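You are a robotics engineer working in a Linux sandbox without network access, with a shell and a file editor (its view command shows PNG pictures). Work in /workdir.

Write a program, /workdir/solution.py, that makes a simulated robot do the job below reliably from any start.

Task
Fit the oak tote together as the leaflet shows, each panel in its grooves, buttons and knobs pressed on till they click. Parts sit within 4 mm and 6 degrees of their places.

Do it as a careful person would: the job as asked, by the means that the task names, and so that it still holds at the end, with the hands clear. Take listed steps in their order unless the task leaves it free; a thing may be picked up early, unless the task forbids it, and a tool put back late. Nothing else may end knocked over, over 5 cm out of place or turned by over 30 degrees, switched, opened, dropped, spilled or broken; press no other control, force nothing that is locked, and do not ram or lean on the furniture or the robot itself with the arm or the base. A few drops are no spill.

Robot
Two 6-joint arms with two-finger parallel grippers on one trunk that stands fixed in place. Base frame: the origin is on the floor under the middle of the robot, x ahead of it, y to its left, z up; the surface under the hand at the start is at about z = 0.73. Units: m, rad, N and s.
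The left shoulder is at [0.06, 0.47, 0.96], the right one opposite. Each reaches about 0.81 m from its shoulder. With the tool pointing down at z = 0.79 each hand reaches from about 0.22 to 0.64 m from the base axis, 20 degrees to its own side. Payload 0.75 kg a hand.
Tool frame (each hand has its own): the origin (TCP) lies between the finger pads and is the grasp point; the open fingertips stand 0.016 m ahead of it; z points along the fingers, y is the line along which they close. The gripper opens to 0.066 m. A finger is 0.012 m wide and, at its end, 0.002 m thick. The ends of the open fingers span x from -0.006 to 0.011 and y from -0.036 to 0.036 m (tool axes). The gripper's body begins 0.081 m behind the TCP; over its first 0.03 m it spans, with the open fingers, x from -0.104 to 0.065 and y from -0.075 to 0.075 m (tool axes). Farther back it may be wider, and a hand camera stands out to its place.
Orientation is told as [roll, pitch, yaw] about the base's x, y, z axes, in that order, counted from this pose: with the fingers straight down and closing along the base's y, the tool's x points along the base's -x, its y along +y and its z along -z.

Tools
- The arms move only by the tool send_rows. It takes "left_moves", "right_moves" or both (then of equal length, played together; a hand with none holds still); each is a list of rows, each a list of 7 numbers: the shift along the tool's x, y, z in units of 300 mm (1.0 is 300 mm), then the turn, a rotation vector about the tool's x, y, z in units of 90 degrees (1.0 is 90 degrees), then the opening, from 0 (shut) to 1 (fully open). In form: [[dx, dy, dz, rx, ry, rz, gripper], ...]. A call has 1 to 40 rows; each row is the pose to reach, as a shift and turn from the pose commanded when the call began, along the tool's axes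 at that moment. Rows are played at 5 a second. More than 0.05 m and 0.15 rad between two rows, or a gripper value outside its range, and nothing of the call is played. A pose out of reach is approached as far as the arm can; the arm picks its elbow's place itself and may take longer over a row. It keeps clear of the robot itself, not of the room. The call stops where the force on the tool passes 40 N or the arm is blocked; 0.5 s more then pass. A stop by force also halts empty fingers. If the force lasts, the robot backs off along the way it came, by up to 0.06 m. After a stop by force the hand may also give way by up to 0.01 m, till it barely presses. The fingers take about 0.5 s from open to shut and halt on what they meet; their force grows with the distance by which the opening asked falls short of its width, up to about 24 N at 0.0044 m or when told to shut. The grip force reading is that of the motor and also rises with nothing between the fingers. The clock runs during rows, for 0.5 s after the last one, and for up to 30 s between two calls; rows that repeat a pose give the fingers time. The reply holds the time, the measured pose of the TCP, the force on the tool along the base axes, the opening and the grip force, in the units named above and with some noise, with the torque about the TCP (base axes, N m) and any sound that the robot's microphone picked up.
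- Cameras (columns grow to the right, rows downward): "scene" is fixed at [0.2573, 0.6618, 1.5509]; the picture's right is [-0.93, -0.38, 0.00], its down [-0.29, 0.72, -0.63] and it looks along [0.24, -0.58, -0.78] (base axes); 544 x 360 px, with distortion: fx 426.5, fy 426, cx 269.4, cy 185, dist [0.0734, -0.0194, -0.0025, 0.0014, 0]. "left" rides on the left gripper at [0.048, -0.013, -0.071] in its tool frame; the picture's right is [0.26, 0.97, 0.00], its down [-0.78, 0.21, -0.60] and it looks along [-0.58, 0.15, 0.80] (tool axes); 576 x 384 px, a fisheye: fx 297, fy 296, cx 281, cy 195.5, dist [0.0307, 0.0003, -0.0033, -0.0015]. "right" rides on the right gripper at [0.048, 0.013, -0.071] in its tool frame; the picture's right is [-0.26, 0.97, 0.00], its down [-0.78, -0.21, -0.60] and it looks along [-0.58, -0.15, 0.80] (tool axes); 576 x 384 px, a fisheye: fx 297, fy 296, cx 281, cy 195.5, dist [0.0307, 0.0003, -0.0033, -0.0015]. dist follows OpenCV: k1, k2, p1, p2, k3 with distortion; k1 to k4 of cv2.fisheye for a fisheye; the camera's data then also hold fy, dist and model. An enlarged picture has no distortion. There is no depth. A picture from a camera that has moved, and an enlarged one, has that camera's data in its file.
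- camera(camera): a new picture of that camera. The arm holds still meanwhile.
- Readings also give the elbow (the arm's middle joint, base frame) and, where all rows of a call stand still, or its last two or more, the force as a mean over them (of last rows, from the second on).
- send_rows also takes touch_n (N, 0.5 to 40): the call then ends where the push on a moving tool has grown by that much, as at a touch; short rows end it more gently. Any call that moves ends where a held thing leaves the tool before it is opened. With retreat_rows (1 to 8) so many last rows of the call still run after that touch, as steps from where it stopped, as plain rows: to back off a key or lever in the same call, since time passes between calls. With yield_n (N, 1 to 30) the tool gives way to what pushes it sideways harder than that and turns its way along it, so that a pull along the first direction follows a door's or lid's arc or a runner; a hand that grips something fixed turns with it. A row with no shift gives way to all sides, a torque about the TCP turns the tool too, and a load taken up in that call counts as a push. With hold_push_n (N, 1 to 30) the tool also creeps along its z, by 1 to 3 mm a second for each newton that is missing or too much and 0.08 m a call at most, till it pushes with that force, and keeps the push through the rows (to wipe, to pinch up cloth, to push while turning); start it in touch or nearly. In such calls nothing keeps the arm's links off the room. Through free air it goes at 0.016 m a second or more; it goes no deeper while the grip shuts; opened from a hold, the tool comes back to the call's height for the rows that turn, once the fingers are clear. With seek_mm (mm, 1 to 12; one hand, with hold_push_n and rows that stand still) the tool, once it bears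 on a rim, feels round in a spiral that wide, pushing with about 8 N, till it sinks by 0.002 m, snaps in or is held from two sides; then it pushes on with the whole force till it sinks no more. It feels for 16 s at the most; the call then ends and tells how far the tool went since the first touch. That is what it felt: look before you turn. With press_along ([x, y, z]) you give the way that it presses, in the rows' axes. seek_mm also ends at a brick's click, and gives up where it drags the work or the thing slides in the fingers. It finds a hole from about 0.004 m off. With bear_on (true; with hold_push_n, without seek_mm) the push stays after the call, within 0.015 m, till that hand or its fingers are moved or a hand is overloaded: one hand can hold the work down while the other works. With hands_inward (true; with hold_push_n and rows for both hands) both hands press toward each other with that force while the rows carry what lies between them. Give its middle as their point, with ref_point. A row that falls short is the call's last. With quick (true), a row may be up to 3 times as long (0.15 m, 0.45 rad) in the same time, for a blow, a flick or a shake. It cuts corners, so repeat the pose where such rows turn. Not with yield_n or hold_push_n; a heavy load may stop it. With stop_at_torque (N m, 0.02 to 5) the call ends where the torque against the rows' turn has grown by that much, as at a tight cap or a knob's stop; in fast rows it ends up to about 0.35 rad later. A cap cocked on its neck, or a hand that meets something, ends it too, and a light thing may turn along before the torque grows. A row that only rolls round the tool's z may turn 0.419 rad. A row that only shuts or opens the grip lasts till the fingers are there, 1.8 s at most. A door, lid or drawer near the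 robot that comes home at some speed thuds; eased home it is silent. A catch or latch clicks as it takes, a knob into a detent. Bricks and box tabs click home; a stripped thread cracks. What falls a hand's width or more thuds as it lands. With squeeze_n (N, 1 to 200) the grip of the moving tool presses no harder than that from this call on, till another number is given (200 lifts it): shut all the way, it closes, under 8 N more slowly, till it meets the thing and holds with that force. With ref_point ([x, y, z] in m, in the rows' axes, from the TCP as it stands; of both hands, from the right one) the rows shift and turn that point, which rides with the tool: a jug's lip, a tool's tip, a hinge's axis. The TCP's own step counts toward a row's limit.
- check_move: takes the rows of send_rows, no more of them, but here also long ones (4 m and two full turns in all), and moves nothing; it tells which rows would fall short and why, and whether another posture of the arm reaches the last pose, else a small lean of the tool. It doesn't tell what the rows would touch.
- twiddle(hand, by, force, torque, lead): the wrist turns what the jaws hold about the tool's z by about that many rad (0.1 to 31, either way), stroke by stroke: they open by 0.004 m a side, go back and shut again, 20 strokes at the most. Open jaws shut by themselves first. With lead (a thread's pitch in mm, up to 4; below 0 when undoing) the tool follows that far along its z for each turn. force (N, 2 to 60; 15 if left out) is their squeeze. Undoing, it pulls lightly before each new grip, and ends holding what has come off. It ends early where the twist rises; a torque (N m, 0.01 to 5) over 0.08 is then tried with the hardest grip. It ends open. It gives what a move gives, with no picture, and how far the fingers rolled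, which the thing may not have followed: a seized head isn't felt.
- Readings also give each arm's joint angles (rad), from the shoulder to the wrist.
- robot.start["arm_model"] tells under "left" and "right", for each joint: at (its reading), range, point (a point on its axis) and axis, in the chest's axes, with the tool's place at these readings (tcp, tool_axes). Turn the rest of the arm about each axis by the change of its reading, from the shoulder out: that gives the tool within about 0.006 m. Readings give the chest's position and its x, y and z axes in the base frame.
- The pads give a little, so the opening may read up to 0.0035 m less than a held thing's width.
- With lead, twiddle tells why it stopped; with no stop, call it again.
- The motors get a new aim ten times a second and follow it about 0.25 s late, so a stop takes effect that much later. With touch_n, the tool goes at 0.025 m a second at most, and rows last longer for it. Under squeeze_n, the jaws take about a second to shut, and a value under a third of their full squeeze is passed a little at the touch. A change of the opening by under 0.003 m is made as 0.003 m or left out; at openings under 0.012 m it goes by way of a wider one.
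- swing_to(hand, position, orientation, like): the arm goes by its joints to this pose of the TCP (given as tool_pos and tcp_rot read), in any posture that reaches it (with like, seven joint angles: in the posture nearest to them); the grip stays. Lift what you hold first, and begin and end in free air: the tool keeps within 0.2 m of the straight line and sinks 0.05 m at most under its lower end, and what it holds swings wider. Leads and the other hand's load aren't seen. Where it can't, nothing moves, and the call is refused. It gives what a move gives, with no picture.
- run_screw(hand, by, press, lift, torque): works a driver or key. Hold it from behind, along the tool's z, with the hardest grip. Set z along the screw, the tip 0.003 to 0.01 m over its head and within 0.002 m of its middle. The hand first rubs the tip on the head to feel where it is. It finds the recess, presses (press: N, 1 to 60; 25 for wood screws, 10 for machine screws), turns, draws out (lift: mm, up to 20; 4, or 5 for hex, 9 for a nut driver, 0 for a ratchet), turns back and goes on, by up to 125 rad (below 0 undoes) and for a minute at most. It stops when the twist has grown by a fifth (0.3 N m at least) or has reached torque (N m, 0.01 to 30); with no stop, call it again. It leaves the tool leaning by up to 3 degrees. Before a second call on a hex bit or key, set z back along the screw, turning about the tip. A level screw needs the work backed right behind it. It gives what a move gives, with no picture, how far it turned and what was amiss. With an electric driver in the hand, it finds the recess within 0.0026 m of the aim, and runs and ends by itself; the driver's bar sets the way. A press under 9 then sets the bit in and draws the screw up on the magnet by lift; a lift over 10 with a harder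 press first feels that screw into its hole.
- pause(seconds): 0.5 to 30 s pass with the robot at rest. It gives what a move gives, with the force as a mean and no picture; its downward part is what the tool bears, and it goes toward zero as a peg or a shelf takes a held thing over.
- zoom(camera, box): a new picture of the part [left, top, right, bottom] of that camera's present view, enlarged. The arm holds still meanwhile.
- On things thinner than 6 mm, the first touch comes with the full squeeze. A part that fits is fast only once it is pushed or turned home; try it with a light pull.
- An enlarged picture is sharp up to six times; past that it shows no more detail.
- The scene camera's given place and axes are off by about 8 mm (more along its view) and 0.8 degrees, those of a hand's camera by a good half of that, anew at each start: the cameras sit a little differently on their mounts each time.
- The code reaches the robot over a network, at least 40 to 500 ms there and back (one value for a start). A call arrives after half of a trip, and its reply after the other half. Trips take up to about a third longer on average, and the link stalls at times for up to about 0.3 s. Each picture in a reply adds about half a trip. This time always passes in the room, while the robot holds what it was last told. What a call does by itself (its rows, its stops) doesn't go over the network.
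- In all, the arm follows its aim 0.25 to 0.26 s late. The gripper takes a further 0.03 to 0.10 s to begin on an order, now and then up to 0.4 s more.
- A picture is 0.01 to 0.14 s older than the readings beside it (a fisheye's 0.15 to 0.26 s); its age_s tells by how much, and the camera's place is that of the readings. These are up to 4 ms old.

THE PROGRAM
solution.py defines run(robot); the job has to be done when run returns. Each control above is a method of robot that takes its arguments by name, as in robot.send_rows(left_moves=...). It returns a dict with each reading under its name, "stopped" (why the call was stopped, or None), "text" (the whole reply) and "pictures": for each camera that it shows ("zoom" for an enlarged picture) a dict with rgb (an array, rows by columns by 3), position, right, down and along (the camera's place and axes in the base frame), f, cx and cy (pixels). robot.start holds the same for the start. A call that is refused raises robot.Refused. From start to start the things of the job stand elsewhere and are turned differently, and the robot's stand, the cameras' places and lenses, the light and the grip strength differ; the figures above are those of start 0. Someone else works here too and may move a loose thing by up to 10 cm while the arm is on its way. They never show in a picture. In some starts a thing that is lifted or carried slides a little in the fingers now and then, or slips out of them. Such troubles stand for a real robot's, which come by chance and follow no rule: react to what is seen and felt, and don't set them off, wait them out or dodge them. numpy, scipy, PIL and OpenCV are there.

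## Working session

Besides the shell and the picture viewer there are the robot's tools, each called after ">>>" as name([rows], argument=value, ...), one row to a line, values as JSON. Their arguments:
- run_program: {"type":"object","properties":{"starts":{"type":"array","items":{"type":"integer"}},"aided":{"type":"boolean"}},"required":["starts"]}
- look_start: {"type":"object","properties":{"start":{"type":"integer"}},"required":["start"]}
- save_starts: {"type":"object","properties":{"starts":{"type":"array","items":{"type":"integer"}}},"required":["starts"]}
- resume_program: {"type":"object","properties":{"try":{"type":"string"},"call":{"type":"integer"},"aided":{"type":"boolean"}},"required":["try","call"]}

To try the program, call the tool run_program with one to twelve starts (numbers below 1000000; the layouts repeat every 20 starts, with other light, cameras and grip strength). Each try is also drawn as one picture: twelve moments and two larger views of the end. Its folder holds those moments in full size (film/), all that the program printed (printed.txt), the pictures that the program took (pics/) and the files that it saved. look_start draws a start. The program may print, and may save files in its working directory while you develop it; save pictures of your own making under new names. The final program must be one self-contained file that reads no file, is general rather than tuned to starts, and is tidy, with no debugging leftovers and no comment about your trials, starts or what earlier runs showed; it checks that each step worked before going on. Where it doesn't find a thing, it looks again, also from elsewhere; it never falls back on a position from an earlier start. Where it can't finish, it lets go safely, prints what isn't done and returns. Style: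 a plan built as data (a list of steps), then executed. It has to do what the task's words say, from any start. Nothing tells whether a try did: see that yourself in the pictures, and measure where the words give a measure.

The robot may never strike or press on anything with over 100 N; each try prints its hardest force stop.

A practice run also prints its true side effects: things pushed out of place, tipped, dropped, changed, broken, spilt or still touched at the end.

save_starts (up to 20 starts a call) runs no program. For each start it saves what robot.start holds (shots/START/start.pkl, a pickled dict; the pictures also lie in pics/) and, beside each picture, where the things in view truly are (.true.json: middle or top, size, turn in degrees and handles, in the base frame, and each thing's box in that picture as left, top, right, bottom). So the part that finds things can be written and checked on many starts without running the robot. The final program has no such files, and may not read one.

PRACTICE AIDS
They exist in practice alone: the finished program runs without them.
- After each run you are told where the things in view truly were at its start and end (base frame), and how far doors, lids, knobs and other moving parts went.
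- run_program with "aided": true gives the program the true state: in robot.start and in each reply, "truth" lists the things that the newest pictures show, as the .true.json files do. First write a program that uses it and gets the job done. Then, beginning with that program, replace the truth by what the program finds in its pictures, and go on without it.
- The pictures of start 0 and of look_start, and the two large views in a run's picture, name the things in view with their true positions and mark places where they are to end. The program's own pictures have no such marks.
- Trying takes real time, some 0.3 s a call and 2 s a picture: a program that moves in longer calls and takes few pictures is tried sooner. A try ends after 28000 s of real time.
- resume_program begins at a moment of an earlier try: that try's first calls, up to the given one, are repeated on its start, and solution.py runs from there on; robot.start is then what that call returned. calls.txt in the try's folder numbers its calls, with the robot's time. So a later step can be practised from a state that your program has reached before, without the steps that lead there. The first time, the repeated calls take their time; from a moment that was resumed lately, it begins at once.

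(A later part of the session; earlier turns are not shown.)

```bash
cd /workdir; cat src/j_job.py
```

```text
# --------------------------------------------------------------------------------------
# The plan, in the leaflet's order
# --------------------------------------------------------------------------------------
class Step:
    """One part to fit. `place` is its pose on the base board; each of `mates` names the part that takes it, the
    point of the new part that enters first, and how high above its place the new part then is."""

    def __init__(self, name, kind, place, mates, tolerance, clicks=False):
        self.name, self.kind, self.place, self.mates, self.clicks = name, kind, place, mates, clicks
        self.tolerance = np.array(tolerance) * MM
        self.rise = max(height for _, _, height in mates)


def leaflet_plan():
    rows, sides, half = {"far": 1, "near": -1}, {"left": 1, "right": -1}, PITCH / 2
    tenon = [("base", (0, 0, -TENON_LENGTH), TENON_LENGTH)]
    end, low, middle = half - POST_HALF + GROOVE_DEPTH / 2, -PANEL_HEIGHT / 2, PANEL_HEIGHT / 2
    corners = [(f"{row} {side}", x * half, y * PITCH) for row, x in rows.items() for side, y in sides.items()]
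    plan = [Step(f"{row} tall post", "tall post", upright((x * half, 0, 0), math.pi / 2), tenon, (0.7, 0.7))
            for row, x in rows.items()]
    plan += [Step(f"{corner} post", "corner post", upright((x, y, 0), math.atan2(-y / 2, -x) - math.pi / 4), tenon,
                  (0.7, 0.7)) for corner, x, y in corners]
    plan += [Step(f"{corner} panel", "panel", upright((x, y / 2, middle), math.copysign(math.pi / 2, y)),
                  [(f"{corner.split()[0]} tall post", (-end, 0, low), TALL_BODY),
                   (f"{corner} post", (end, 0, low), CORNER_BODY)], (0.5, 0.3)) for corner, x, y in corners]
    plan += [Step(f"{side} end panel", "panel", upright((0, y * PITCH, middle)),
                  [(f"{row} {side} post", (x * end, 0, low), CORNER_BODY) for row, x in rows.items()], (0.5, 0.3))
             for side, y in sides.items()]
    plan += [Step(f"{corner} button", "button", shift(x, y, CORNER_BODY),
                  [(f"{corner} post", (0, 0, 0), CORNER_TOP - CORNER_BODY)], (0.5, 0.5), True) for corner, x, y in corners]
    plan += [Step("bar", "bar", shift(z=TALL_BODY + BAR_HALF[2]),
                  [(f"{row} tall post", (x * half, 0, -BAR_HALF[2]), TALL_TOP - TALL_BODY) for row, x in rows.items()],
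                  (0.5, 0.5))]
    plan += [Step(f"{row} knob", "knob", shift(x * half, 0, TALL_BODY + 2 * BAR_HALF[2]),
                  [(f"{row} tall post", (0, 0, 0), TALL_TOP - TALL_BODY - 2 * BAR_HALF[2])], (0.5, 0.5), True)
             for row, x in rows.items()]
    return plan


PANEL_HEIGHT, CLEARANCE = 71 * MM, 12 * MM
HANDLE, DRAW = "near tall post", -20 * MM * EX   # by what, and how far at a time, the tote is drawn into reach
PLAN = leaflet_plan()
PLACES = {"base": np.eye(4), **{step.name: step.place for step in PLAN}}


# --------------------------------------------------------------------------------------
# Fitting one held part to the tote
# --------------------------------------------------------------------------------------
class Fitting:
    def __init__(self, job, step, arm, alike, drop):
        self.job, self.room, self.hands, self.step, self.arm = job, job.room, job.hands, step, arm
        self.thing, self.drop, self.watcher, self.looks = arm.held, drop, None, 0
        self.hold = arm.hold = arm.hold @ inv(alike)
        self.thing.T = arm.tool() @ arm.hold
        self.mates = [job.tote[name] for name, _, _ in step.mates]
        self.leads = np.array([point for _, point, _ in step.mates], float)
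        self.heights = np.array([height for _, _, height in step.mates])
        self.openings = [apply(inv(PLACES[name]) @ step.place, point) + UP * height for name, point, height in step.mates]

    def mouths(self):
        return np.array([apply(mate.T, point) for mate, point in zip(self.mates, self.openings)])

    def goal(self):
        """The part's pose when it is home, from where its mates stand."""
        base, mouths = self.job.tote["base"].T, self.mouths()
        R = (base @ self.step.place)[:3, :3]
        if len(mouths) > 1:
            wanted, listed = mouths[1] - mouths[0], R @ (self.leads[1] - self.leads[0])
            R = about(2, math.atan2(wanted[1], wanted[0]) - math.atan2(listed[1], listed[0])) @ R
        return pose(R, np.mean(mouths - np.outer(self.heights, base[:3, 2]) - self.leads @ R.T, 0))

    def tool_at(self, height, goal=None):
        return (self.goal() if goal is None else goal) @ pose(None, np.multiply.outer(height, EZ)) @ inv(self.arm.hold)

    def misses(self):
        """Where the part's leading points are from their mouths, in the part's axes."""
        return (apply(self.thing.T, self.leads) - self.mouths()) @ self.goal()[:3, :3]

    def reckon(self, pics, pivot):
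        """Narrows down where the tote, the mates and the held part are; tells how well each of them showed."""
        arm, thing, tote, base = self.arm, self.thing, list(self.job.tote.values()), self.job.tote["base"]
        tool, posts = arm.tool(pics[0].q), [mate for mate in self.mates if mate is not base]
        slid = 0.7 if self.looks else 2.0
        priors = [(tote, carried(spread((slid, slid, 0.7), (0.15, 0.15, 0.35 * slid)), base.T[:3, 3], pivot)),
                  (pics[1:], spread(1.2, 0.25)),
                  ([thing], carried(spread((1.2, 0.4, 1.2), (0.5, 1.5, 0.5), tool), apply(tool, PINCH), pivot))]
        priors += [([post], carried(spread((0.6, 0.6, 0.15), (0.5, 0.5, 2.5)), post.T[:3, 3], pivot)) for post in posts]
        belief, shown = Belief(pivot, priors), {}
        for things in [[part for part in tote if part not in posts]] + [[one] for one in posts + [thing]]:
            if thing in things and self.hands.find_hold(arm, pics, 1 if self.looks else 8).score > SEEN:
                self.hands.read_grooves(thing, pics)
            shown[things[0]] = max([belief.observe(pic, things, self.room.solids(things)) for pic in pics])
        arm.hold = inv(tool) @ thing.T
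        return shown

    def look(self, which):
        """Measures the part against its mates, with the working hand's camera and the watching one."""
        arm, thing = self.arm, self.thing
        self.hands.check_hold(arm)
        self.job.level_tote()
        mouths, corners = self.mouths(), thing.corners()
        around = (mouths[which, None] + np.array(square(0, 0, 0.03)) @ np.eye(2, 3)).reshape(-1, 3)
        corners[:, 2] = np.minimum(corners[:, 2], mouths[which[0], 2] + 0.05)
        pics = [arm.picture(np.vstack([around, corners]), 0.01)]
        if self.watcher:
            pics.append(self.watcher.picture(np.vstack([around, mouths, thing.corners()]), 0.025))
        shown = self.reckon(pics, mouths[which].mean(0))
        self.looks += 1
        if shown[self.job.tote["base"]] < SEEN:
            raise Lost(self.job.tote["base"], "is not where it was seen")
        if shown[thing] < SEEN or slip(self.hold, arm.hold) > 1.5:
            raise Trouble(f"the {thing.kind} has slipped in the fingers")
        if thing.misturned():
            raise Trouble(f"the grooves of the {thing.kind} face the wrong way")
        for (name, _, _), mate in zip(self.step.mates, self.mates):
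            if self.looks > 2 and name != "base" and shown[mate] < SEEN and not mate.checked:
                mate.checked = True
                self.job.home.remove(name)
                raise Trouble(f"the {name} does not show in its place")

    def enter(self, which):
        """Gets the leading points numbered `which`, which are level with each other, into their mouths."""
        arm, height = self.arm, self.heights[which[0]]
        for attempt in range(8):
            arm.slide(self.tool_at(height + 9 * MM))
            self.look(which)
            goal = self.goal()
            goal = moved(goal, np.mean(self.mouths()[which] - apply(goal @ shift(z=height), self.leads[which]), 0))
            goal = goal @ shift(*0.55 * MM * math.sqrt(max(attempt - 1, 0)) * about(2, 2.4 * attempt)[0])
            T, point = self.tool_at(height, goal), apply(arm.hold, self.leads[which].mean(0))
            if turn_between(T, arm.tool()) > 3 * DEG or norm(self.misses()[which, :2].mean(0)) > 5 * MM:
                continue
            arm.slide(moved(T, UP * HOVER), pace=3 * MM)
            arm.edge_in(T, point, goal[:2, :2].T / self.step.tolerance[:, None], (0.4 if len(which) > 1 else 0.8) * DEG)
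            arm.plunge(T, point, 5 * MM)
            self.look(which)
            if self.misses()[which, 2].max() < -2 * MM:
                return
        raise Trouble(f"the {self.step.name} does not go in")

    def seat(self):
        """Lowers the part to its place, or as far as the hand can follow it."""
        for extra in (0,) if self.drop else (0, 2 * MM, 4 * MM):
            self.arm.slide(self.tool_at(self.drop - extra), pace=6 * MM, learn=0)
            if (self.misses()[:, 2] + self.heights).min() < MM:
                return

    def press(self):
        """Presses the held button or knob on till it clicks or begins to slide in the fingers."""
        arm = self.arm
        arm.bear_down(self.tool_at(0), arm.hold[:3, 3], 16, lambda height: arm.snaps or height < -2 * MM)

    def run(self):
        """Brings the part to its place and lets go of it there."""
        room, arm, step = self.room, self.arm, self.step
        higher = self.tool_at(step.rise + CLEARANCE + np.array([20, 10, 0]) * MM)
        poses = [higher[np.argmax(np.minimum(arm.room(higher), 0.05))], *self.tool_at(np.linspace(step.rise, self.drop, 4))]
        poses.append(backed(poses[-1], STANDOFF))
        room.make_way(arm, poses)
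        room.go(arm, poses[0])
        mouths, arm.snaps = self.mouths(), 0
        across = unit(np.cross(UP, mouths.mean(0) - (arm.tool() @ arm.mount)[:3, 3]))
        if room.watch(arm.partner, np.vstack([mouths + UP * MM, mouths + UP * 8 * MM]), poses, across):
            self.watcher = arm.partner
        try:
            self.look(np.flatnonzero(self.heights == step.rise))
            for height in sorted(set(self.heights), reverse=True):
                self.enter(np.flatnonzero(self.heights == height))
        except Trouble:
            arm.slide(moved(arm.tool(), UP * max(CLEARANCE - self.misses()[:, 2].min(), 0)))
            raise
        self.press() if step.clicks else self.seat()
        self.hands.let_go(arm)


# --------------------------------------------------------------------------------------
# The whole job
# --------------------------------------------------------------------------------------
class Pick:
    """What picking one part up with one arm costs for each listed grasp, and how the fingers then close."""

    def __init__(self, thing, arm, costs, closings):
        self.thing, self.arm, self.costs, self.closings = thing, arm, costs, closings


class Job:
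    def __init__(self, robot):
        self.room = Room(robot)
        self.hands, self.tote, self.home = Hands(self.room), {}, set()
        self.planner, self.floor, self.fetched, self.astray = self.hands.planner, None, None, None
        self.near, self.troubles, self.drawn, self.in_doubt = self.room.arms, 0, 0, None
        self.moves, self.failures, self.presses = Counter(), Counter(), Counter()

    def look_over(self):
        """Calibrates the arms and finds everything on the table."""
        calibration, pics = calibrate(self.room)
        base = self.tote["base"] = calibration.landmarks[0]
        survey(self.room, calibration, pics + look_round(self.room, base))
        self.floor = base.T[2, 3]
        look_for_missing(self.room)

    def level_tote(self):
        """Stands the fitted parts upright on the level board again, each where it was last seen on it."""
        seen = self.tote["base"].T
        base = upright((*seen[:2, 3], self.floor), yaw_of(seen))
        for name, part in self.tote.items():
            T = inv(seen) @ part.T
            part.T = base @ upright((*T[:2, 3], PLACES[name][2, 3]), yaw_of(T))

    def move_tote(self, motion):
        for part in self.tote.values():
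            part.T = motion @ part.T

    def find_tote(self):
        """Finds the base board anew, wherever near its last place it has got to."""
        base = self.tote["base"].T
        found = search_about(self.room, base[:3, 3], 0.27).board("base", self.floor, BASE_HALF).T
        self.move_tote(min(found @ turns(2), key=lambda T: turn_between(T, base)) @ inv(base))

    def draw_nearer(self):
        """Draws the tote a little toward the robot by a post, which is then checked anew."""
        self.drawn += 1
        self.hands.drag(self.tote[HANDLE], DRAW)
        self.move_tote(shift(*DRAW))
        self.home.remove(HANDLE)
        self.find_tote()

    def whim(self, costs):
        """The costs, shaken the more the more has gone wrong, so that a move which failed is not made for ever."""
        return costs + self.troubles * np.random.default_rng(self.troubles).random(np.shape(costs))

    def obstacles_after(self, kind, thing):
        """What will stand about a loose thing once all parts of a kind, and all parts before them, are fitted."""
        steps = PLAN[:max(k for k, step in enumerate(PLAN) if step.kind == kind) + 1]
        fitted = [one for one in self.room.things if any(one.kind == step.kind for step in steps)]
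        tote = sum((SHAPES[step.kind].bulk.at(self.tote["base"].T @ step.place) for step in steps), Boxes())
        return self.room.obstacles(without=fitted + [thing]) + tote

    def hemmed_in(self, step):
        """A loose part that the growing tote will make hard to pick up, and that will not be easier to fetch later."""
        for thing in self.room.things:
            if thing.kind in KIT and thing.kind not in HOLDERS and not thing.placed and thing.judged != step.kind:
                later = self.planner.easiest_pick(thing, self.obstacles_after(thing.kind, thing))
                if later > 4:
                    now = self.planner.easiest_pick(thing, self.room.obstacles(without=[thing]))
                    if now < min(later - 1.5, NEVER - 2, self.planner.easiest_pick(thing, self.obstacles_after(step.kind, thing)) + 0.5):
                        return thing
                thing.judged = step.kind
        return None

    def for_later(self, thing):
        """The values of grasps and the obstacles by which to choose where a part is to wait for its turn."""
        values = dict.fromkeys(self.room.arms, np.minimum(HANDLING[thing.kind].costs, PASSING))
        return values, self.room.obstacles(without=[thing]) + self.obstacles_after(thing.kind, thing)

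    def by_resting(self, picks, values, obstacles, best):
        """The best of `best` and those picks after which the part is set down, as (cost, pick, grasp number)."""
        options = [(costs[g], pick, g) for pick in picks for costs in [self.whim(pick.costs)]
                   for g in np.flatnonzero(costs < NEVER)]
        tried = []
        for cost, pick, g in sorted(options, key=first):
            how, G = HANDLING[pick.thing.kind], HANDLING[pick.thing.kind].G[g]
            sort = (pick, round(3 * math.acos(np.clip(G[2, 2], -1, 1))))
            if len(tried) < 6 and sort not in tried and any(how.restings(G)):
                tried.append(sort)
                total, released, _ = self.planner.resting_place(pick.arm, pick.thing, G, values, obstacles(pick.thing), best[0] - cost - 0.5)
                if released is not None:
                    best = (cost + total, pick, g)
        return best

    def start_on(self, pick, g):
        """Picks a part up, or first looks at it closely."""
        thing = pick.thing
        if thing.checked or in_holder(thing) and not self.troubles:
            self.hands.pick(pick.arm, thing, HANDLING[thing.kind].G[g], pick.closings[g])
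        else:
            self.hands.sight(pick.arm, thing)

    def picks(self, things):
        return [Pick(thing, arm, *self.planner.picks(arm, thing, self.room.obstacles(without=[thing]), 1.2 - 2 * self.troubles))
                for thing in things for arm in self.room.arms]

    def fetch(self, step, thing):
        """Picks up a part that is to wait for its turn elsewhere."""
        values, obstacles = self.for_later(thing)
        _, pick, g = self.by_resting(self.picks([thing]), values, lambda _: obstacles, (NEVER, None, None))
        if pick is None:
            thing.judged = step.kind
        else:
            self.fetched = thing
            self.start_on(pick, g)

    def put_by(self, arm):
        """Sets the held part down where it can be picked up when its turn comes."""
        _, released, resting = self.planner.resting_place(arm, arm.held, inv(arm.hold), *self.for_later(arm.held))
        if released is None:
            raise Trouble(f"no room to set the {arm.held.kind} down")
        self.hands.set_down(arm, released, resting)
        self.fetched = None

    def pick_up(self, step, direct):
        """Picks up the loose part that is easiest to bring to the step's place."""
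        room = self.room
        picks = self.picks(thing for thing in room.all(step.kind) if not thing.placed)
        if not picks:
            look_for_missing(room)
            raise Trouble(f"no {step.kind} was to be seen")
        for pick in picks:
            pick.costs[:] += 2 * (not pick.thing.checked)
        least = min(costs.min() for costs in direct.values()) + min(pick.costs.min() for pick in picks)
        for handovers in range(3):
            values = self.planner.values(step.kind, direct, handovers)
            totals = self.whim(np.array([pick.costs + values[pick.arm] for pick in picks]))
            if totals.min() < least + (handovers + 1) * PASSING:
                break
        k, g = np.unravel_index(totals.argmin(), totals.shape)
        cost, pick, g = self.by_resting(picks, values, lambda thing: room.obstacles(without=[thing]), (min(totals.min(), NEVER), picks[k], g))
        if cost >= NEVER:
            raise Trouble(f"no grasp brings a {step.kind} to its place")
        self.start_on(pick, g)

    def carry_on(self, step, arm, goal, direct):
        """Fits the held part, or passes it on or sets it down if that leads there more easily."""
        planner, how, thing, G = self.planner, HANDLING[step.kind], arm.held, inv(arm.hold)
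        self.hands.check_hold(arm)
        fitting = self.whim(planner.fits(arm, thing, G[None], goal, step.rise + CLEARANCE)[..., 0] + how.cost(G) + how.risk(G))
        easiest = min(fitting.min() - 2, NEVER - 2)
        if easiest > PASSING + min(costs.min() for costs in direct.values()):
            values = planner.values(step.kind, direct, 1)
            passing = self.whim(how.passes_from(G) + values[arm.partner])
            cost, released, resting = planner.resting_place(arm, thing, G, values, self.room.obstacles(without=[thing]), easiest)
            for k in np.argsort(passing)[:20]:
                place = planner.meeting(arm, thing, G, how.G[k]) if passing[k] < cost else None
                if place is not None:
                    return self.hands.hand_over(arm, how.G[k], place)
            if released is not None:
                return self.hands.set_down(arm, released, resting)
        if fitting.min() >= NEVER:
            raise Trouble(f"no grasp brings the {step.kind} to its place")
        drop, way = np.unravel_index(fitting.argmin(), fitting.shape)
        Fitting(self, step, arm, how.alike[way], how.drops[drop]).run()
        self.tote[step.name], thing.placed, thing.clicked = thing, True, arm.snaps > 0
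        self.near = [arm, arm.partner]

    def measure(self, step):
        """Looks at a fitted part; gives its pose, counted from where it belongs, or None if it does not show."""
        room, thing, base = self.room, self.tote[step.name], self.tote["base"]
        self.level_tote()
        rest, pics = [part for part in self.tote.values() if part is not thing], []
        for arm in (arm for arm in self.near if not arm.held):
            eye = arm.tool() @ arm.mount
            sight = thing.middle() - eye[:3, 3]
            if norm(sight) < 0.45 and unit(sight) @ eye[:3, 2] > 0.6:
                pics.append(arm.picture(thing.corners(), 0.05))
        while len(pics) < 2:
            arm = min(room.idle(), key=lambda arm: norm(thing.middle() - arm.chain.shoulder))
            pics.append(look_at(room, arm, thing.middle(), 0.22, 70 * len(pics) - 35 + 9 * self.troubles, 50, 0.04 + thing.size() / 2))
        pics = [pic for pic in pics if pic]
        for pic in pics:
            found = Fit([pic], [part.solid() for part in rest], room.solids(rest), thing.middle(), spread(1.5, 0.3))
            pic.T = inv(found.motion) @ pic.T
        raised = pose(None, np.outer(np.arange(0, min(step.rise, CORNER_BODY) + 3 * MM, 7 * MM), UP))
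        found, self.near = self.hands.locate(thing, pics, spread((1, 1, 2.5), 1), raised, guesses=60), []
        if found.score < 0.45:
            cocked = self.hands.locate(thing, pics, spread((2, 2, 2.5), 7), raised, guesses=150)
            found = cocked if cocked.support > 1.3 * found.support else found
        if found.score < SEEN or found.worth < 1:
            return None
        thing.T = found.motion @ thing.T
        self.hands.read_grooves(thing, pics)
        return inv(base.T @ step.place) @ thing.T

    def make_sure(self, step):
        """Checks that a fitted part is home, and presses on it if it is not."""
        thing, pressed = self.tote[step.name], self.presses[step.name]
        slack = 2 if thing.clicked else 1

        def engaged(off):
            return (off is not None and norm(off[:2, 3]) < 4 * MM * slack and off[2, 3] < min(step.rise, CORNER_BODY) - MM
                    and off[2, 2] > math.cos((22 if step.clicks else 8) * DEG) and not thing.misturned())

        released, off = thing.T, self.measure(step)
        if not engaged(off):
            thing.T = released
            off = self.measure(step)
        if off is None:
            raise Lost(thing, "is not in its place")
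        height = off[2, 3]
        if engaged(off) and height < 1.8 * MM * slack and (thing.clicked or not step.clicks or pressed > 1):
            return self.home.add(step.name)
        if not engaged(off) or pressed > 2:
            self.strike_out(thing)
            raise Trouble(f"the {step.name} does not sit right")
        self.presses[step.name] += 1
        if step.clicks:
            for arm in self.room.arms:
                arm.snaps = 0
            arm = self.hands.push(thing, 30, lambda arm, above: arm.snaps or above < -height - 4 * MM)
            thing.clicked = thing.clicked or arm.snaps > 0
        else:
            arm = self.hands.push(thing, 8 + height / MM / 2, lambda arm, above: above < 0.5 * MM - height)
        self.near = [arm, arm.partner]

    def advance(self, step):
        """Makes the next move of a step."""
        self.renumber()
        if step.name in self.tote:
            return self.make_sure(step)
        holder = self.room.holder()
        if holder and (holder.held is self.fetched or holder.held.kind != step.kind):
            return self.put_by(holder)
        urgent = None if holder else self.hemmed_in(step)
        if urgent:
            return self.fetch(step, urgent)
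        goal, self.fetched = self.tote["base"].T @ step.place, None
        direct = self.planner.direct(Thing(step.kind, goal), goal, step.rise + CLEARANCE)
        ease = min(costs.min() for costs in direct.values())
        if ease > (16 if self.troubles < 2 else 10) and HANDLE in self.home and self.drawn < 2:
            return self.draw_nearer()
        self.carry_on(step, holder, goal, direct) if holder else self.pick_up(step, direct)

    def renumber(self):
        """Turns the loose posts, as they are taken to be, to where their grooves were seen."""
        for thing in (thing for thing in self.room.things if not thing.placed):
            turn = turns(4)[thing.misturned()]
            thing.move_to(thing.T @ turn)
            for arm in (arm for arm in self.room.arms if arm.held is thing):
                arm.hold = arm.hold @ turn

    def strike_out(self, thing):
        """Counts a part as a loose one again."""
        thing.placed = thing.checked = False
        for name in [name for name, part in self.tote.items() if part is thing]:
            del self.tote[name], self.presses[name]
            self.home.discard(name)

    def find_again(self, lost):
        """Searches for a part. One that was fitted and turns up nowhere else is looked for in its place again."""
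        self.room.things.remove(lost)
        try:
            search_about(self.room, lost.middle(), 0.19).find_missing()
            look_for_missing(self.room)
        finally:
            if lost.placed and lost.kind in missing(self.room):
                self.room.things.append(lost)
            else:
                self.strike_out(lost)
        for thing in self.room.things:
            thing.checked = thing.checked or norm(thing.middle() - lost.middle()) < 3 * MM

    def do(self, step):
        """Makes one move of a step, and copes with what goes wrong in it."""
        self.troubles = self.failures[step.name]
        self.moves[step.name] += 1
        if self.troubles > 9 or self.moves[step.name] > 50:
            raise Trouble(f"the {step.name} failed too often")
        try:
            if self.in_doubt:
                arm, self.in_doubt = self.in_doubt, None
                if self.troubles % 3 or arm.held.kind == "panel":
                    self.hands.inspect(arm, in_doubt=True)
                else:
                    self.astray = self.hands.abandon(arm)
            if self.astray:
                thing, self.astray = self.astray, None
                self.find_tote() if thing.kind == "base" else self.find_again(thing)
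            self.advance(step)
        except Trouble as trouble:
            print(f"{step.name}: {trouble}")
            self.failures[step.name] += 1
            self.in_doubt = self.room.holder()
            if isinstance(trouble, Lost) and not any(arm.held is trouble.thing for arm in self.room.arms):
                self.astray = trouble.thing

    def pending(self):
        return [step for step in PLAN if step.name not in self.home]

    def finish(self):
        """Sets down whatever a hand still holds, and takes both hands clear."""
        for arm in self.room.arms:
            try:
                if arm.held:
                    self.put_by(arm)
                self.room.park(arm)
            except Trouble as trouble:
                print(f"The {arm.name} hand stays where it is: {trouble}")


def run(robot):
    job = Job(robot)
    try:
        job.look_over()
        while job.pending():
            job.do(job.pending()[0])
        print("The tote is fitted together.")
    except (Trouble, robot.Refused) as trouble:
        print(f"Stopped: {trouble}. Not done:", ", ".join(step.name for step in job.pending()))
    job.finish()
```

```bash
cd /workdir; cat src/i_hands.py src/e_arm.py
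```

```text
# --------------------------------------------------------------------------------------
# Looking closely, picking up, handing over and letting go
# --------------------------------------------------------------------------------------
class Lost(Trouble):
    """A part is not where it was taken to be."""

    def __init__(self, thing, why):
        super().__init__(f"the {thing.kind} {why}")
        self.thing = thing


GONE, SEEN = 0.17, 0.26   # shares of a thing's edges in the pictures: under one it is not there, over the other it is
STAYED = [np.eye(4)]


def slip(before, after):
    """How much two holds on a part differ: from 1 on, what was planned for one may not do for the other."""
    return max(norm(apply(after @ inv(before), PINCH) - PINCH) / (4 * MM), turn_between(before, after) / (6 * DEG))


class Hands:
    def __init__(self, room):
        self.room, self.planner = room, Planner(room)

    def locate(self, thing, pics, cov, starts=STAYED, pivot=None, guesses=100):
        """Fits a thing to the pictures, without changing where it is taken to be."""
        pivot = thing.middle() if pivot is None else pivot
        return fit_from(starts, pics, [thing.solid()], self.room.solids([thing]), pivot, cov, guesses)

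    def read_grooves(self, thing, pics):
        for pic in pics if thing.kind in GROOVES else ():
            thing.signs += groove_signs(pic, thing, self.room.solids([thing]))

    def check_hold(self, arm):
        thing = arm.held
        if arm.gap < 0.6 * HANDLING[thing.kind].width(inv(arm.hold)) - MM:
            arm.held = None
            raise Lost(thing, "is not between the fingers")

    def find_hold(self, arm, pics, ways):
        """Finds how the held part sits between the pads; it may have swung round, or slid in one of so many ways.
        A round one may also be cocked. Gives the fit."""
        thing, tool = arm.held, arm.tool(next((pic.q for pic in pics if pic.arm is arm), None))
        thing.T, pinch, normal = tool @ arm.hold, apply(tool, PINCH), tool[:3, 1]
        down, pads = unit(normal * normal[2] - UP), Boxes.between([pinch, pinch])
        cocked = 6 if thing.kind in TINTS else 0.6
        close, wide = spread((1.5, 0.4, 1.5), (0.6, 2, 0.6), tool), spread((3.5, 0.4, 3.5), (cocked, 5, cocked), tool)

        def slides(count, lengths):
            return [rot(normal * k * 2 * math.pi / count) @ down * length * MM for k in range(count) for length in lengths]

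        def search(start, cov, shifts=(np.zeros(3),), swings=(0,)):
            starts = np.array([twist(np.r_[d, normal * swing * DEG], pinch) for d in shifts for swing in swings]) @ start
            gaps = thing.shape.bulk.at(starts @ thing.T).gap(pads)
            return self.locate(thing, pics, cov, starts[gaps <= max(7 * MM, gaps.min())], pinch, 80)

        def search_near(start, ways):
            return max(search(start, wide, swings=(0, -11, 11)), search(start, wide, slides(ways, (7, 14, 21, 28))), key=worth)

        still = search(np.eye(4), close)
        found = clearer(still, search_near(np.eye(4), ways)) if ways else still
        if ways and (found is not still or found.score < 0.4):
            swung = search(np.eye(4), wide, [np.zeros(3), 12 * MM * down], range(-90, 91, 9))
            found = max(found, search_near(found.motion, 8), search_near(swung.motion, 8), key=worth)
            found = clearer(still, search(found.motion, close))
        if found.score > SEEN:
            thing.T = found.motion @ thing.T
            arm.hold = inv(tool) @ thing.T
        return found

    def inspect(self, arm, in_doubt=False):
        """Looks at the held part, and from the side as well if it seems to have slipped; tells whether it still sits
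        much as it did."""
        self.check_hold(arm)
        before, thing, T = arm.hold, arm.held, arm.tool()
        pics = [arm.picture(thing.corners(), 0.025)]
        found = self.find_hold(arm, pics, 8)
        in_doubt = in_doubt or found.score < 0.35 or slip(before, arm.hold) > 1
        if in_doubt and self.room.watch(arm.partner, thing.corners(), [T, backed(T, STANDOFF), moved(T, -UP * 0.03)], T[:3, 1]):
            pics.insert(0, arm.partner.picture(thing.corners(), 0.035))
            seen, arm.hold, rated = arm.hold, before, []
            self.find_hold(arm, pics[:1], 8)
            for arm.hold in (before, seen, arm.hold):
                fits = [self.find_hold(arm, [pic], 0) for pic in pics]
                rated.append((sum(map(worth, fits)), arm.hold, fits[-1]))
            _, arm.hold, found = max(rated, key=first)
        thing.T = arm.tool(pics[-1].q) @ arm.hold
        if found.score > SEEN:
            self.read_grooves(thing, pics[-1:])
        return slip(before, arm.hold) < 1

    def sight(self, arm, thing):
        """Makes sure that a loose part and its neighbours are still there, and finds closely how it lies."""
        room, close = self.room, 0.025 + thing.size() / 2
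        pics = [look_at(room, arm, thing.middle(), 0.3, 0, 20, 0.2)]
        for other in room.standing() if pics[0] else ():
            solids = room.solids([other])
            if other.kind in KIT and not other.placed and showing(pics[0], other, solids) > 0.7:
                if best_fit(pics, solids, other.kind, [other.T], spread(1.5, 1))[0] < GONE:
                    raise Lost(other, "is no longer where it was seen")
        pics += [look_at(room, arm, thing.middle(), 0.19, swing, 28, close) for swing in (-40, 40)]
        pics, solids = [pic for pic in pics if pic], room.solids([thing])
        if thing.kind in TINTS:
            poses = [thing.T] + [T for T in cap_poses(room, thing.kind, thing.middle()) if T[:3, 2] @ thing.T[:3, 2] > 0.8]
        else:
            poses = thing.T @ (turns(12) if thing.kind in TWINS and thing.T[2, 2] < 0.95 else TWINS.get(thing.kind, turns(1)))
        score, T = best_fit(pics, solids, thing.kind, poses, spread(2, 2 if thing.T[2, 2] > 0.99 else 5), 80)
        if pics and score < SEEN:
            raise Lost(thing, "is not where it was seen")
        thing.move_to(T)
        thing.checked = True
        self.read_grooves(thing, pics)

    def take(self, arm, thing, G, doubt, closing=PLAIN):
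        """Goes to a part, looks at it closely and shuts the fingers on it; gives its pose in the hand."""
        how, T = HANDLING[thing.kind], closing.tool(thing.T @ G)
        if thing is not arm.partner.held:
            self.room.make_way(arm, [T, closing.before(T, STANDOFF)])
        self.room.set_opening(arm, how.opening(G, closing))
        self.room.go(arm, closing.before(T, STANDOFF))
        pics = [arm.picture(thing.corners(), 0.018)]
        found = self.locate(thing, pics, doubt, guesses=150)
        if found.score < 0.4:
            nudges = [twist(v * np.repeat((7 * MM, 6 * DEG), 3), thing.middle()) for v in np.r_[np.eye(6), -np.eye(6)]]
            found = self.locate(thing, pics, doubt, STAYED + nudges, guesses=150)
        if found.score < 0.3:
            raise Lost(thing, "is not where it was seen")
        thing.T = found.motion @ thing.T
        T = closing.tool(thing.T @ G)
        astray = lambda: norm(apply(arm.tool(), PINCH) - apply(T, PINCH))
        stopped = arm.slide(closing.before(T, 0.03), closing.before(T, 0.014), learn=0.7) or arm.slide(T, learn=0.7)
        for _ in range(2):
            stopped = stopped or 1.5 * MM < astray() < 6 * MM and arm.slide(T, learn=0.7)
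        hold = (np.eye(4) if thing.kind in TINTS else closing.skew) @ inv(arm.tool()) @ thing.T
        hold[1, 3] = inv(G)[1, 3]
        if stopped or astray() > 4 * MM or arm.grip(0, 5) or abs(arm.gap - how.width(G)) > 4 * MM:
            arm.grip(how.opening(G, closing), 3)
            arm.trim = np.zeros(6)
            arm.slide(closing.before(arm.tool(), STANDOFF))
            raise Trouble(f"the {arm.name} hand did not get hold of the {thing.kind}")
        return hold

    def pick(self, arm, thing, G, closing):
        thing.checked = False
        arm.hold = self.take(arm, thing, G, spread((2, 2, 1.2), (1.2, 1.2, 2.5)), closing)
        arm.held = thing
        arm.slide(moved(arm.tool(arm.want), UP * self.room.way_up(thing, HANDLING[thing.kind].lift)))
        self.inspect(arm)

    def let_go(self, arm):
        """Opens the fingers and draws the hand back."""
        opening, arm.held = HANDLING[arm.held.kind].opening(inv(arm.hold)), None
        arm.want, arm.drive = arm.q, np.zeros(6)
        arm.grip(arm.gap + 5 * MM, 3)
        arm.grip(opening, 1)
        arm.slide(backed(arm.tool(), STANDOFF))

    def set_down(self, arm, released, resting):
        """Lowers the held part to the pose `released` and lets go of it there."""
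        thing = arm.held
        self.room.make_way(arm, [released @ inv(arm.hold)])
        self.room.go(arm, moved(released, UP * 0.025) @ inv(arm.hold))
        if not self.inspect(arm):
            return
        T = released @ inv(arm.hold)
        arm.slide(moved(T, UP * 6 * MM), learn=0.8)
        for lower in (0, MM, 2.5 * MM):
            arm.slide(moved(T, -UP * lower), pace=3 * MM, learn=0)
            if thing.T[2, 3] < released[2, 3] + 0.4 * MM:
                break
        thing.T = moved(resting, (thing.T - released)[:3, 3] * (1, 1, 0))
        self.let_go(arm)

    def abandon(self, arm):
        """Lets go of the held part as low as may be over a free spot, however it then comes to lie."""
        room, thing, options = self.room, arm.held, []
        turned = np.array([grasp((0, 0, 0), heading, tilt) for heading in range(0, 360, 20) for tilt in range(-45, 66, 10)])
        heights = (turned @ arm.hold)[:, 2] @ np.c_[thing.shape.extent, np.ones(len(thing.shape.extent))].T
        lowest, obstacles = np.minimum(heights.min(1), -12 * MM) - 2 * MM, room.obstacles(without=[thing])
        for _, point, crowded in room.free_spots(thing, obstacles):
            tools = moved(turned, point - np.outer(lowest, UP))
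            costs = crowded + 150 * (heights.mean(1) - lowest) + self.planner.access(arm, tools, arm.gap, obstacles, 0.03)
            costs[thing.shape.bulk.at(tools @ arm.hold).gap(obstacles) < MM] = NEVER
            options.append((costs.min(), tools[costs.argmin()]))
        cost, T = min(options, key=first, default=(NEVER, None))
        if cost >= NEVER:
            raise Trouble(f"no room to let go of the {thing.kind}")
        room.make_way(arm, [T])
        room.go(arm, moved(T, UP * 0.03))
        arm.slide(T, pace=4 * MM)
        self.let_go(arm)
        return thing

    def hand_over(self, giver, G, place):
        """Brings the held part to `place`, where the other hand takes it by grasp G."""
        taker, thing = giver.partner, giver.held
        T = place @ inv(giver.hold)
        self.room.make_way(giver, [T])
        self.room.go(giver, T)
        if self.inspect(giver):
            hold = self.take(taker, thing, G, spread(2.5, 2))
            self.let_go(giver)
            taker.held, taker.hold = thing, hold
            self.inspect(taker)

    def drag(self, thing, way):
        """Takes a standing part low down and draws it along, without lifting it."""
        room, how, before = self.room, HANDLING[thing.kind], thing.T
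        tools, obstacles = thing.T @ how.G, room.obstacles(without=[thing])
        costs = {arm: how.costs + 40 * tools[:, 2, 3] + sum(self.planner.access(arm, T, how.width(how.G), obstacles, 0)
                                                            for T in (tools, moved(tools, way))) for arm in room.idle()}
        arm = min(costs, key=lambda arm: costs[arm].min())
        if costs[arm].min() >= NEVER:
            raise Trouble(f"no hand can draw the {thing.kind} along")
        arm.hold, arm.held = self.take(arm, thing, how.G[costs[arm].argmin()], spread(1.5, 1)), thing
        arm.slide(moved(arm.tool(arm.want), way), pace=2 * MM)
        self.let_go(arm)
        thing.T = before

    def push(self, thing, most, done):
        """Presses on the top of a part with shut fingers; see Arm.bear_down."""
        room, options = self.room, []
        top = lambda: thing.T[:3, 3] + (UP if thing.kind in TINTS else thing.T[:3, 2]) * thing.shape.extent[:, 2].max()
        turned = np.array([grasp((0, 0, 0), heading, tilt) for heading in range(0, 360, 15) for tilt in (5, 20, 35, 50, 62)])
        tools = pose(turned, top() - turned[:, :3, :3] @ TIP)
        for arm in room.idle():
            q = arm.posture(np.array([tools, moved(tools, UP * 0.03), backed(moved(tools, UP * 0.01), STANDOFF)]))
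            spare, gap = arm.chain.room(q).min(0), arm.boxes(q, 0, False).gap(room.obstacles(without=[thing]), 0.012).min(0)
            costs = 3 * (1 + turned[:, 2, 2]) + 2 * np.maximum(1 - spare / 0.3, 0) ** 2 + 0.1 * np.abs(q[0] - arm.q).sum(1)
            costs[(spare < -0.05) | (gap < MM) | (arm.boxes(q[2], FULL_GAP).gap(room.obstacles()) < 5 * MM)] = NEVER
            options.append((costs.min(), arm, tools[costs.argmin()]))
        cost, arm, T = min(options, key=first)
        if cost >= NEVER:
            raise Trouble(f"no hand can press on the {thing.kind}")
        room.make_way(arm, [T, backed(T, STANDOFF)])
        room.set_opening(arm, FULL_GAP)
        room.go(arm, backed(moved(T, UP * 0.01), STANDOFF))
        thing.T = self.locate(thing, [arm.picture(thing.corners(), 0.018)], spread((1.5, 1.5, 0.8), 0.7)).motion @ thing.T
        T = pose(T, top() - T[:3, :3] @ TIP)
        room.set_opening(arm, 0)
        room.go(arm, backed(moved(T, UP * 0.01), STANDOFF))
        arm.slide(moved(T, UP * 0.01), learn=0.8)
        arm.slide(moved(T, UP * HOVER), pace=3 * MM)
        arm.edge_in(T, TIP, np.eye(2) / MM, 2 * DEG)
        arm.bear_down(T, TIP, most, lambda height: done(arm, height))
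        arm.slide(moved(T, UP * 0.01), backed(moved(T, UP * 0.01), STANDOFF))
        room.set_opening(arm, FULL_GAP)
        return arm


# --------------------------------------------------------------------------------------
# One arm: its calibration, its motions and its camera
# --------------------------------------------------------------------------------------
class Trouble(Exception):
    """A step did not go as planned."""


SAG = np.array([[0, -9, 5, 0, 0, 0], [0, 55, 0, 0, 50, 0]]) * 1e-3      # rad a joint gives: fixed, per metre of lever
STICK = np.array([[3, 6, 5.5, 4, 3.5, 4], [0, 11, 0, 0, 0, 0]]) * 1e-3   # rad it trails its command, likewise
GIVE = np.array([0, 2.4, 3.0, 10, 10, 0]) * 1e-3                         # rad it gives for each N m
HOVER = 2.2 * MM


class Arm:
    """Postures q are joint readings; poses are where the tool truly is, as far as the calibration knows."""

    def __init__(self, robot, name):
        self.robot, self.name, self.side = robot, name, 1 if name == "left" else -1
        self.chain = Chain(robot.start["arm_model"][name], np.array(robot.start["chest position"]))
        self.errors = np.zeros(12)
        self.lens = Picture(robot.start["pictures"][name])
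        self.opening = FULL_GAP
        self.partner, self.held, self.hold, self.snaps = None, None, None, 0
        self.note(robot.start)
        self.rest()
        self.mount = inv(self.tool()) @ self.lens.T

    def note(self, reply):
        turn = Rotation.from_euler("xyz", reply[self.name + "_tcp_rot"]).as_matrix() @ TOOL_DOWN
        self.q = self.chain.solve(pose(turn, reply[self.name + "_tool_pos"]))
        self.gap = reply[self.name + "_finger_gap"]

    def rest(self):
        """Takes the present posture as the wanted one, after a call that ended on its own terms."""
        self.want, self.drive, self.trim = self.q, np.zeros(6), np.zeros(6)
        self.aim = self.command(self.q)

    def command(self, q):
        """The pose to ask for so that the joints, with their sag and friction, come to rest at q."""
        lever = -self.chain.jacobian(q)[2]
        stick = STICK[0] + STICK[1] * np.abs(lever)
        return self.chain.tool(q + self.trim - SAG[0] - SAG[1] * lever + stick * self.drive)

    def footing(self):
        return twist(self.errors[:6], self.chain.shoulder)

    def tool(self, q=None):
        return self.footing() @ self.chain.tool((self.q if q is None else q) + self.errors[6:])

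    def posture(self, T):
        return self.chain.solve(inv(self.footing()) @ T) - self.errors[6:]

    def room(self, T):
        return self.chain.room(self.posture(T))

    def boxes(self, q, gap=None, load=True):
        fore, tool, _ = self.chain.frames(q + self.errors[6:])
        hand = hand_boxes(max(self.gap, self.opening) if gap is None else gap)
        if load and self.held:
            hand += self.held.shape.bulk.at(self.hold)
        return hand.at(self.footing() @ tool) + FOREARM.bulk.at(self.footing() @ fore)

    def solids(self, q):
        """The hand and forearm, as things that hide others."""
        fore, tool, _ = self.chain.frames(q + self.errors[6:])
        fore, tool = self.footing() @ fore, self.footing() @ tool
        return [(BODY, tool), (FOREARM, fore)] + [(FINGERS[k], tool @ shift(y=(k - 0.5) * self.gap)) for k in (0, 1)]

    def send(self, aims):
        """Plays commanded poses, one a row, and tells why the call was stopped, if it was."""
        aims = [blend(A, B, share) for A, B in zip([self.aim, *aims], aims)
                for share in shares(max(norm((B - A)[:3, 3]) / 0.048, turn_between(A, B) / 0.145))]
        if len(aims) > 40:
            return self.send(aims[:len(aims) // 2]) or self.send(aims[len(aims) // 2:])
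        steps = inv(self.aim) @ np.array(aims)
        rows = np.column_stack([steps[:, :3, 3] / 0.3, rotvec(steps) / (math.pi / 2),
                                np.full(len(steps), self.opening / FULL_GAP)])
        try:
            reply = self.robot.send_rows(**{self.name + "_moves": rows.tolist()})
        except self.robot.Refused as refusal:
            self.want, self.drive = self.q, np.zeros(6)
            raise Trouble(f"a move of the {self.name} hand was refused: {refusal}")
        self.aim = aims[-1]
        self.note(reply)
        self.partner.note(reply)
        if self.held:
            self.held.T = self.tool() @ self.hold
        self.snaps += any("snap" in line or "click" in line for line in reply["text"].split("\n") if "heard" in line)
        stopped = reply["stopped"] or ("out of reach" if "out of reach" in reply["text"] else None)
        if stopped:
            self.rest()
        return stopped

    def follow(self, path, pace, learn=0.5):
        """Runs through the postures with a soft start and a softer end; `pace` is the longest row at each."""
        pace, path = np.broadcast_to(pace, len(path)), np.vstack([self.want, path])
        T = self.chain.tool(path)
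        lengths = np.maximum(np.linalg.norm(np.diff(T[:, :3, 3], axis=0), axis=1), 0.33 * turn_between(T[1:], T[:-1]))
        run = np.r_[0, np.cumsum(np.maximum(lengths, 0.25 * np.abs(np.diff(path, axis=0)).max(1)) + 1e-9)]
        done, aims = 0.0, []
        while done < run[-1]:
            done = min(run[-1], done + min(np.interp(done, run[1:], pace), 6 * MM + done, 0.45 * (run[-1] - done) + 0.6 * MM))
            q = np.array([np.interp(done, run, path[:, j]) for j in range(6)])
            self.drive = np.clip(self.drive + (q - self.want) / 2e-3, -1, 1)
            self.want = q
            aims.append(self.command(q))
        stopped = self.send(aims + aims[-1:])
        self.trim += learn * (self.want - self.q)
        return stopped

    def straight(self, *poses):
        """Postures along straight lines from the wanted pose through the given ones."""
        out, last = [], self.tool(self.want)
        for T in poses:
            out += [blend(last, T, share) for share in shares(max(norm((T - last)[:3, 3]) / 0.008, turn_between(T, last) / 0.04))]
            last = T
        return self.posture(np.array(out))

    def slide(self, *poses, pace=0.012, learn=0.5):
        path = self.straight(*poses)
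        if self.chain.room(path).min() < -0.16 or np.abs(np.diff(np.vstack([self.want, path]), axis=0)).max() > 0.6:
            raise Trouble(f"the {self.name} hand cannot go straight there")
        return self.follow(path, pace, learn)

    def steps_to(self, T, point):
        """Joint steps that bring a point of the tool to its place at T, without and with the turn, and the rates."""
        tool = self.tool()
        here = apply(tool, point)
        J = lever_to(tool[:3, 3], here) @ self.chain.jacobian(self.q + self.errors[6:])
        miss = np.r_[apply(T, point) - here, rotvec(T @ inv(tool))]
        return np.r_[np.linalg.solve(J[:3, :3], miss[:3]), 0, 0, 0], np.linalg.solve(J, miss), J

    def edge_in(self, T, point, tolerance, turn):
        """Works the joints against their friction till the shoulder alone would lower a point of the tool to its
        place at T. `tolerance` is a matrix that scales a level miss to the miss allowed."""
        push, ramp = np.zeros(6), np.zeros(6)
        for attempt in range(16):
            step, full, J = self.steps_to(T, point)
            rates = J[:2, [0, 2]] - np.outer(J[:2, 1], J[2, [0, 2]]) / J[2, 1]
            misses = tolerance @ rates * step[[0, 2]] / (1 + (attempt / 12) ** 2)
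            height = -step[1] * J[2, 1] - step[2] * J[2, 2]
            turned = turn_between(T, self.tool()) > turn * (1 + attempt / 5)
            if height < -1.5 * MM or not turned and norm(misses.sum(1)) < 1 and 0.6 * MM < height < 4 * MM:
                return
            step = full if turned else step
            step[1] += HOVER / J[2, 1]
            size = np.linalg.norm(misses, axis=0)
            on = np.r_[size[0] > 0.5, not 0.9 * MM < height < 3.6 * MM, size[1] > 0.5, np.abs(step[3:]) > 0.4 * turn]
            ramp = np.where(np.sign(step) * on == push, np.minimum(ramp + 0.25, 1.5), 0)
            push = np.sign(step) * on
            self.drive, self.want = push * (0.7 + ramp), self.q + step * on
            if self.send([self.command(self.want)] * 2):
                return

    def plunge(self, T, point, depth):
        """Lowers a point of the tool by the shoulder alone, gently; tells how far below its place at T it got."""
        start, rate = self.q, self.steps_to(T, point)[2][2, 1]
        sunk = lambda: apply(T, point)[2] - apply(self.tool(), point)[2]
        way, self.drive = depth - sunk(), np.eye(6)[1]
        for extra in (0, 3 * MM, 6 * MM):
            stages = (1, 1) if extra else (0.25, 0.5, 0.75, 1, 1)
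            if self.send([self.command(start - self.drive * s * (way + extra) / rate) for s in stages]):
                break
            if sunk() > depth - MM:
                break
        self.want = self.q
        return sunk()

    def bear_down(self, T, point, most, done):
        """Pushes a point of the tool down along the upright line through its place at T, harder step by step, till
        `done` accepts its height above that place or the force reaches `most`; then eases off."""
        height = lambda: apply(self.tool(), point)[2] - apply(T, point)[2]
        lever = -self.steps_to(T, point)[2][2]
        self.drive = np.sign(lever) * (np.abs(lever) > 0.04)
        for force in np.arange(2, most + 1, 2.0):
            q = self.posture(moved(T, UP * height())) + GIVE * lever * force
            if self.send([self.command(q)] * 2) or done(height()):
                break
        self.want, self.drive = self.q, np.zeros(6)
        self.send([blend(self.aim, self.command(self.q), share) for share in (0.5, 1, 1)])

    def grip(self, opening, rows=4):
        self.opening = float(np.clip(opening, 0, FULL_GAP))
        return self.send([self.aim] * rows)

    def picture(self, points=None, margin=0.01):
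        """A whole picture, or an enlarged one that takes in the points with a margin about them."""
        if points is None:
            data = self.robot.camera(camera=self.name)["pictures"][self.name]
        else:
            P = apply(inv(self.tool() @ self.mount), np.reshape(points, (-1, 3)))
            depth = np.maximum(P[:, 2:], 0.5 * np.linalg.norm(P, axis=1, keepdims=True))
            lo, hi = ((P[:, :2] - margin) / depth).min(0), ((P[:, :2] + margin) / depth).max(0)
            (u, v), half = (lo + hi) / 2, min((hi - lo).max() / 2, 1.1)
            ends = self.lens.pixels([[u - half, v, 1], [u + half, v, 1]])
            left = int(np.clip(ends[0, 0], 0, self.lens.w - 100))
            right = int(np.clip(ends[1, 0], left + 100, self.lens.w))
            row = int(np.clip(ends[:, 1].mean(), 12, self.lens.h - 12))
            data = self.robot.zoom(camera=self.name, box=[left, row - 10, right, row + 10])["pictures"]["zoom"]
        pic = Picture(data)
        pic.arm, pic.gap, pic.q = self, self.gap, self.q
        self.correct(pic)
        pic.screens += [(shape, inv(pic.T) @ T) for shape, T in in_view(pic, self.partner.solids(self.partner.q))]
        if self.held:
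            self.held.T = self.tool() @ self.hold
        return pic

    def correct(self, pic):
        pic.T = self.tool(pic.q) @ self.mount
        pic.screens = [(FINGERS[k], inv(self.mount) @ shift(y=(k - 0.5) * pic.gap)) for k in (0, 1)]

    def find_mount(self, pics):
        """Finds where the camera sits on the hand from the fingers' edges in its pictures."""
        for pic in pics:
            pic.T, pic.screens = self.mount, []
        shifts = np.array(list(itertools.product((-5, 0, 5), (-5, 0, 5), range(-15, 16, 5)))) * MM @ self.mount[:3, :3].T
        found = fit_from(pose(None, shifts), pics, [(finger_edges(pics[0].gap), np.eye(4))], [], self.mount[:3, 3], spread(2.5, 0.5), 100)
        self.mount = inv(found.motion) @ self.mount
        for pic in pics:
            self.correct(pic)


class Calibration:
    """Finds both arms' errors from sightings of level landmarks on the mat, and the landmarks' places with them."""

    def __init__(self, arms):
        self.arms, self.landmarks, self.sightings = arms, [], []

    def add(self, pic, landmark, found, seen):
        if landmark not in self.landmarks:
            self.landmarks.append(landmark)
        tcp = pic.arm.tool(pic.q)[:3, 3]
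        cov = carried(np.linalg.inv(found.info + np.linalg.inv(spread(50, 10))), found.pivot, tcp) + spread(0.25, 0.06)
        self.sightings.append((pic.arm, pic.q, landmark, inv(pic.T) @ seen, np.linalg.inv(cov)))

    def solve(self):
        """The unknowns are each arm's footing and joint offsets, the mat's height and each landmark's place on it."""
        deviations = np.r_[[6 * MM] * 3, 0.4 * DEG, 0.4 * DEG, 0.2 * DEG, [0.7 * DEG] * 3, 2 * DEG, 2.5 * DEG, 4 * DEG]
        free = np.ones(1 + 3 * len(self.landmarks))
        prior = np.r_[deviations, deviations, free] ** -2.0
        for _ in range(6):
            H, g = np.diag(prior), -prior * np.r_[self.arms[0].errors, self.arms[1].errors, 0 * free]
            for arm, q, landmark, seen, info in self.sightings:
                tool, k, n = arm.tool(q), 12 * self.arms.index(arm), 25 + 3 * self.landmarks.index(landmark)
                r = untwist(tool @ arm.mount @ seen @ inv(landmark.T), tool[:3, 3])
                J = np.zeros((6, len(prior)))
                J[:, k:k + 6] = lever_to(arm.chain.shoulder, tool[:3, 3])
                J[:, k + 6:k + 12] = arm.chain.jacobian(q + arm.errors[6:])
                J[:, [n, n + 1, 24, n + 2]] = -lever_to(landmark.T[:3, 3], tool[:3, 3])[:, [0, 1, 2, 5]]
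                W = J.T @ info / math.sqrt(1 + r @ info @ r / 30)
                H += W @ J
                g -= W @ r
            step = np.linalg.solve(H, g)
            for k, arm in enumerate(self.arms):
                arm.errors = arm.errors + step[12 * k:12 * k + 12]
            for landmark, (x, y, yaw) in zip(self.landmarks, step[25:].reshape(-1, 3)):
                landmark.T = upright(landmark.T[:3, 3] + (x, y, step[24]), yaw_of(landmark.T) + yaw)
```

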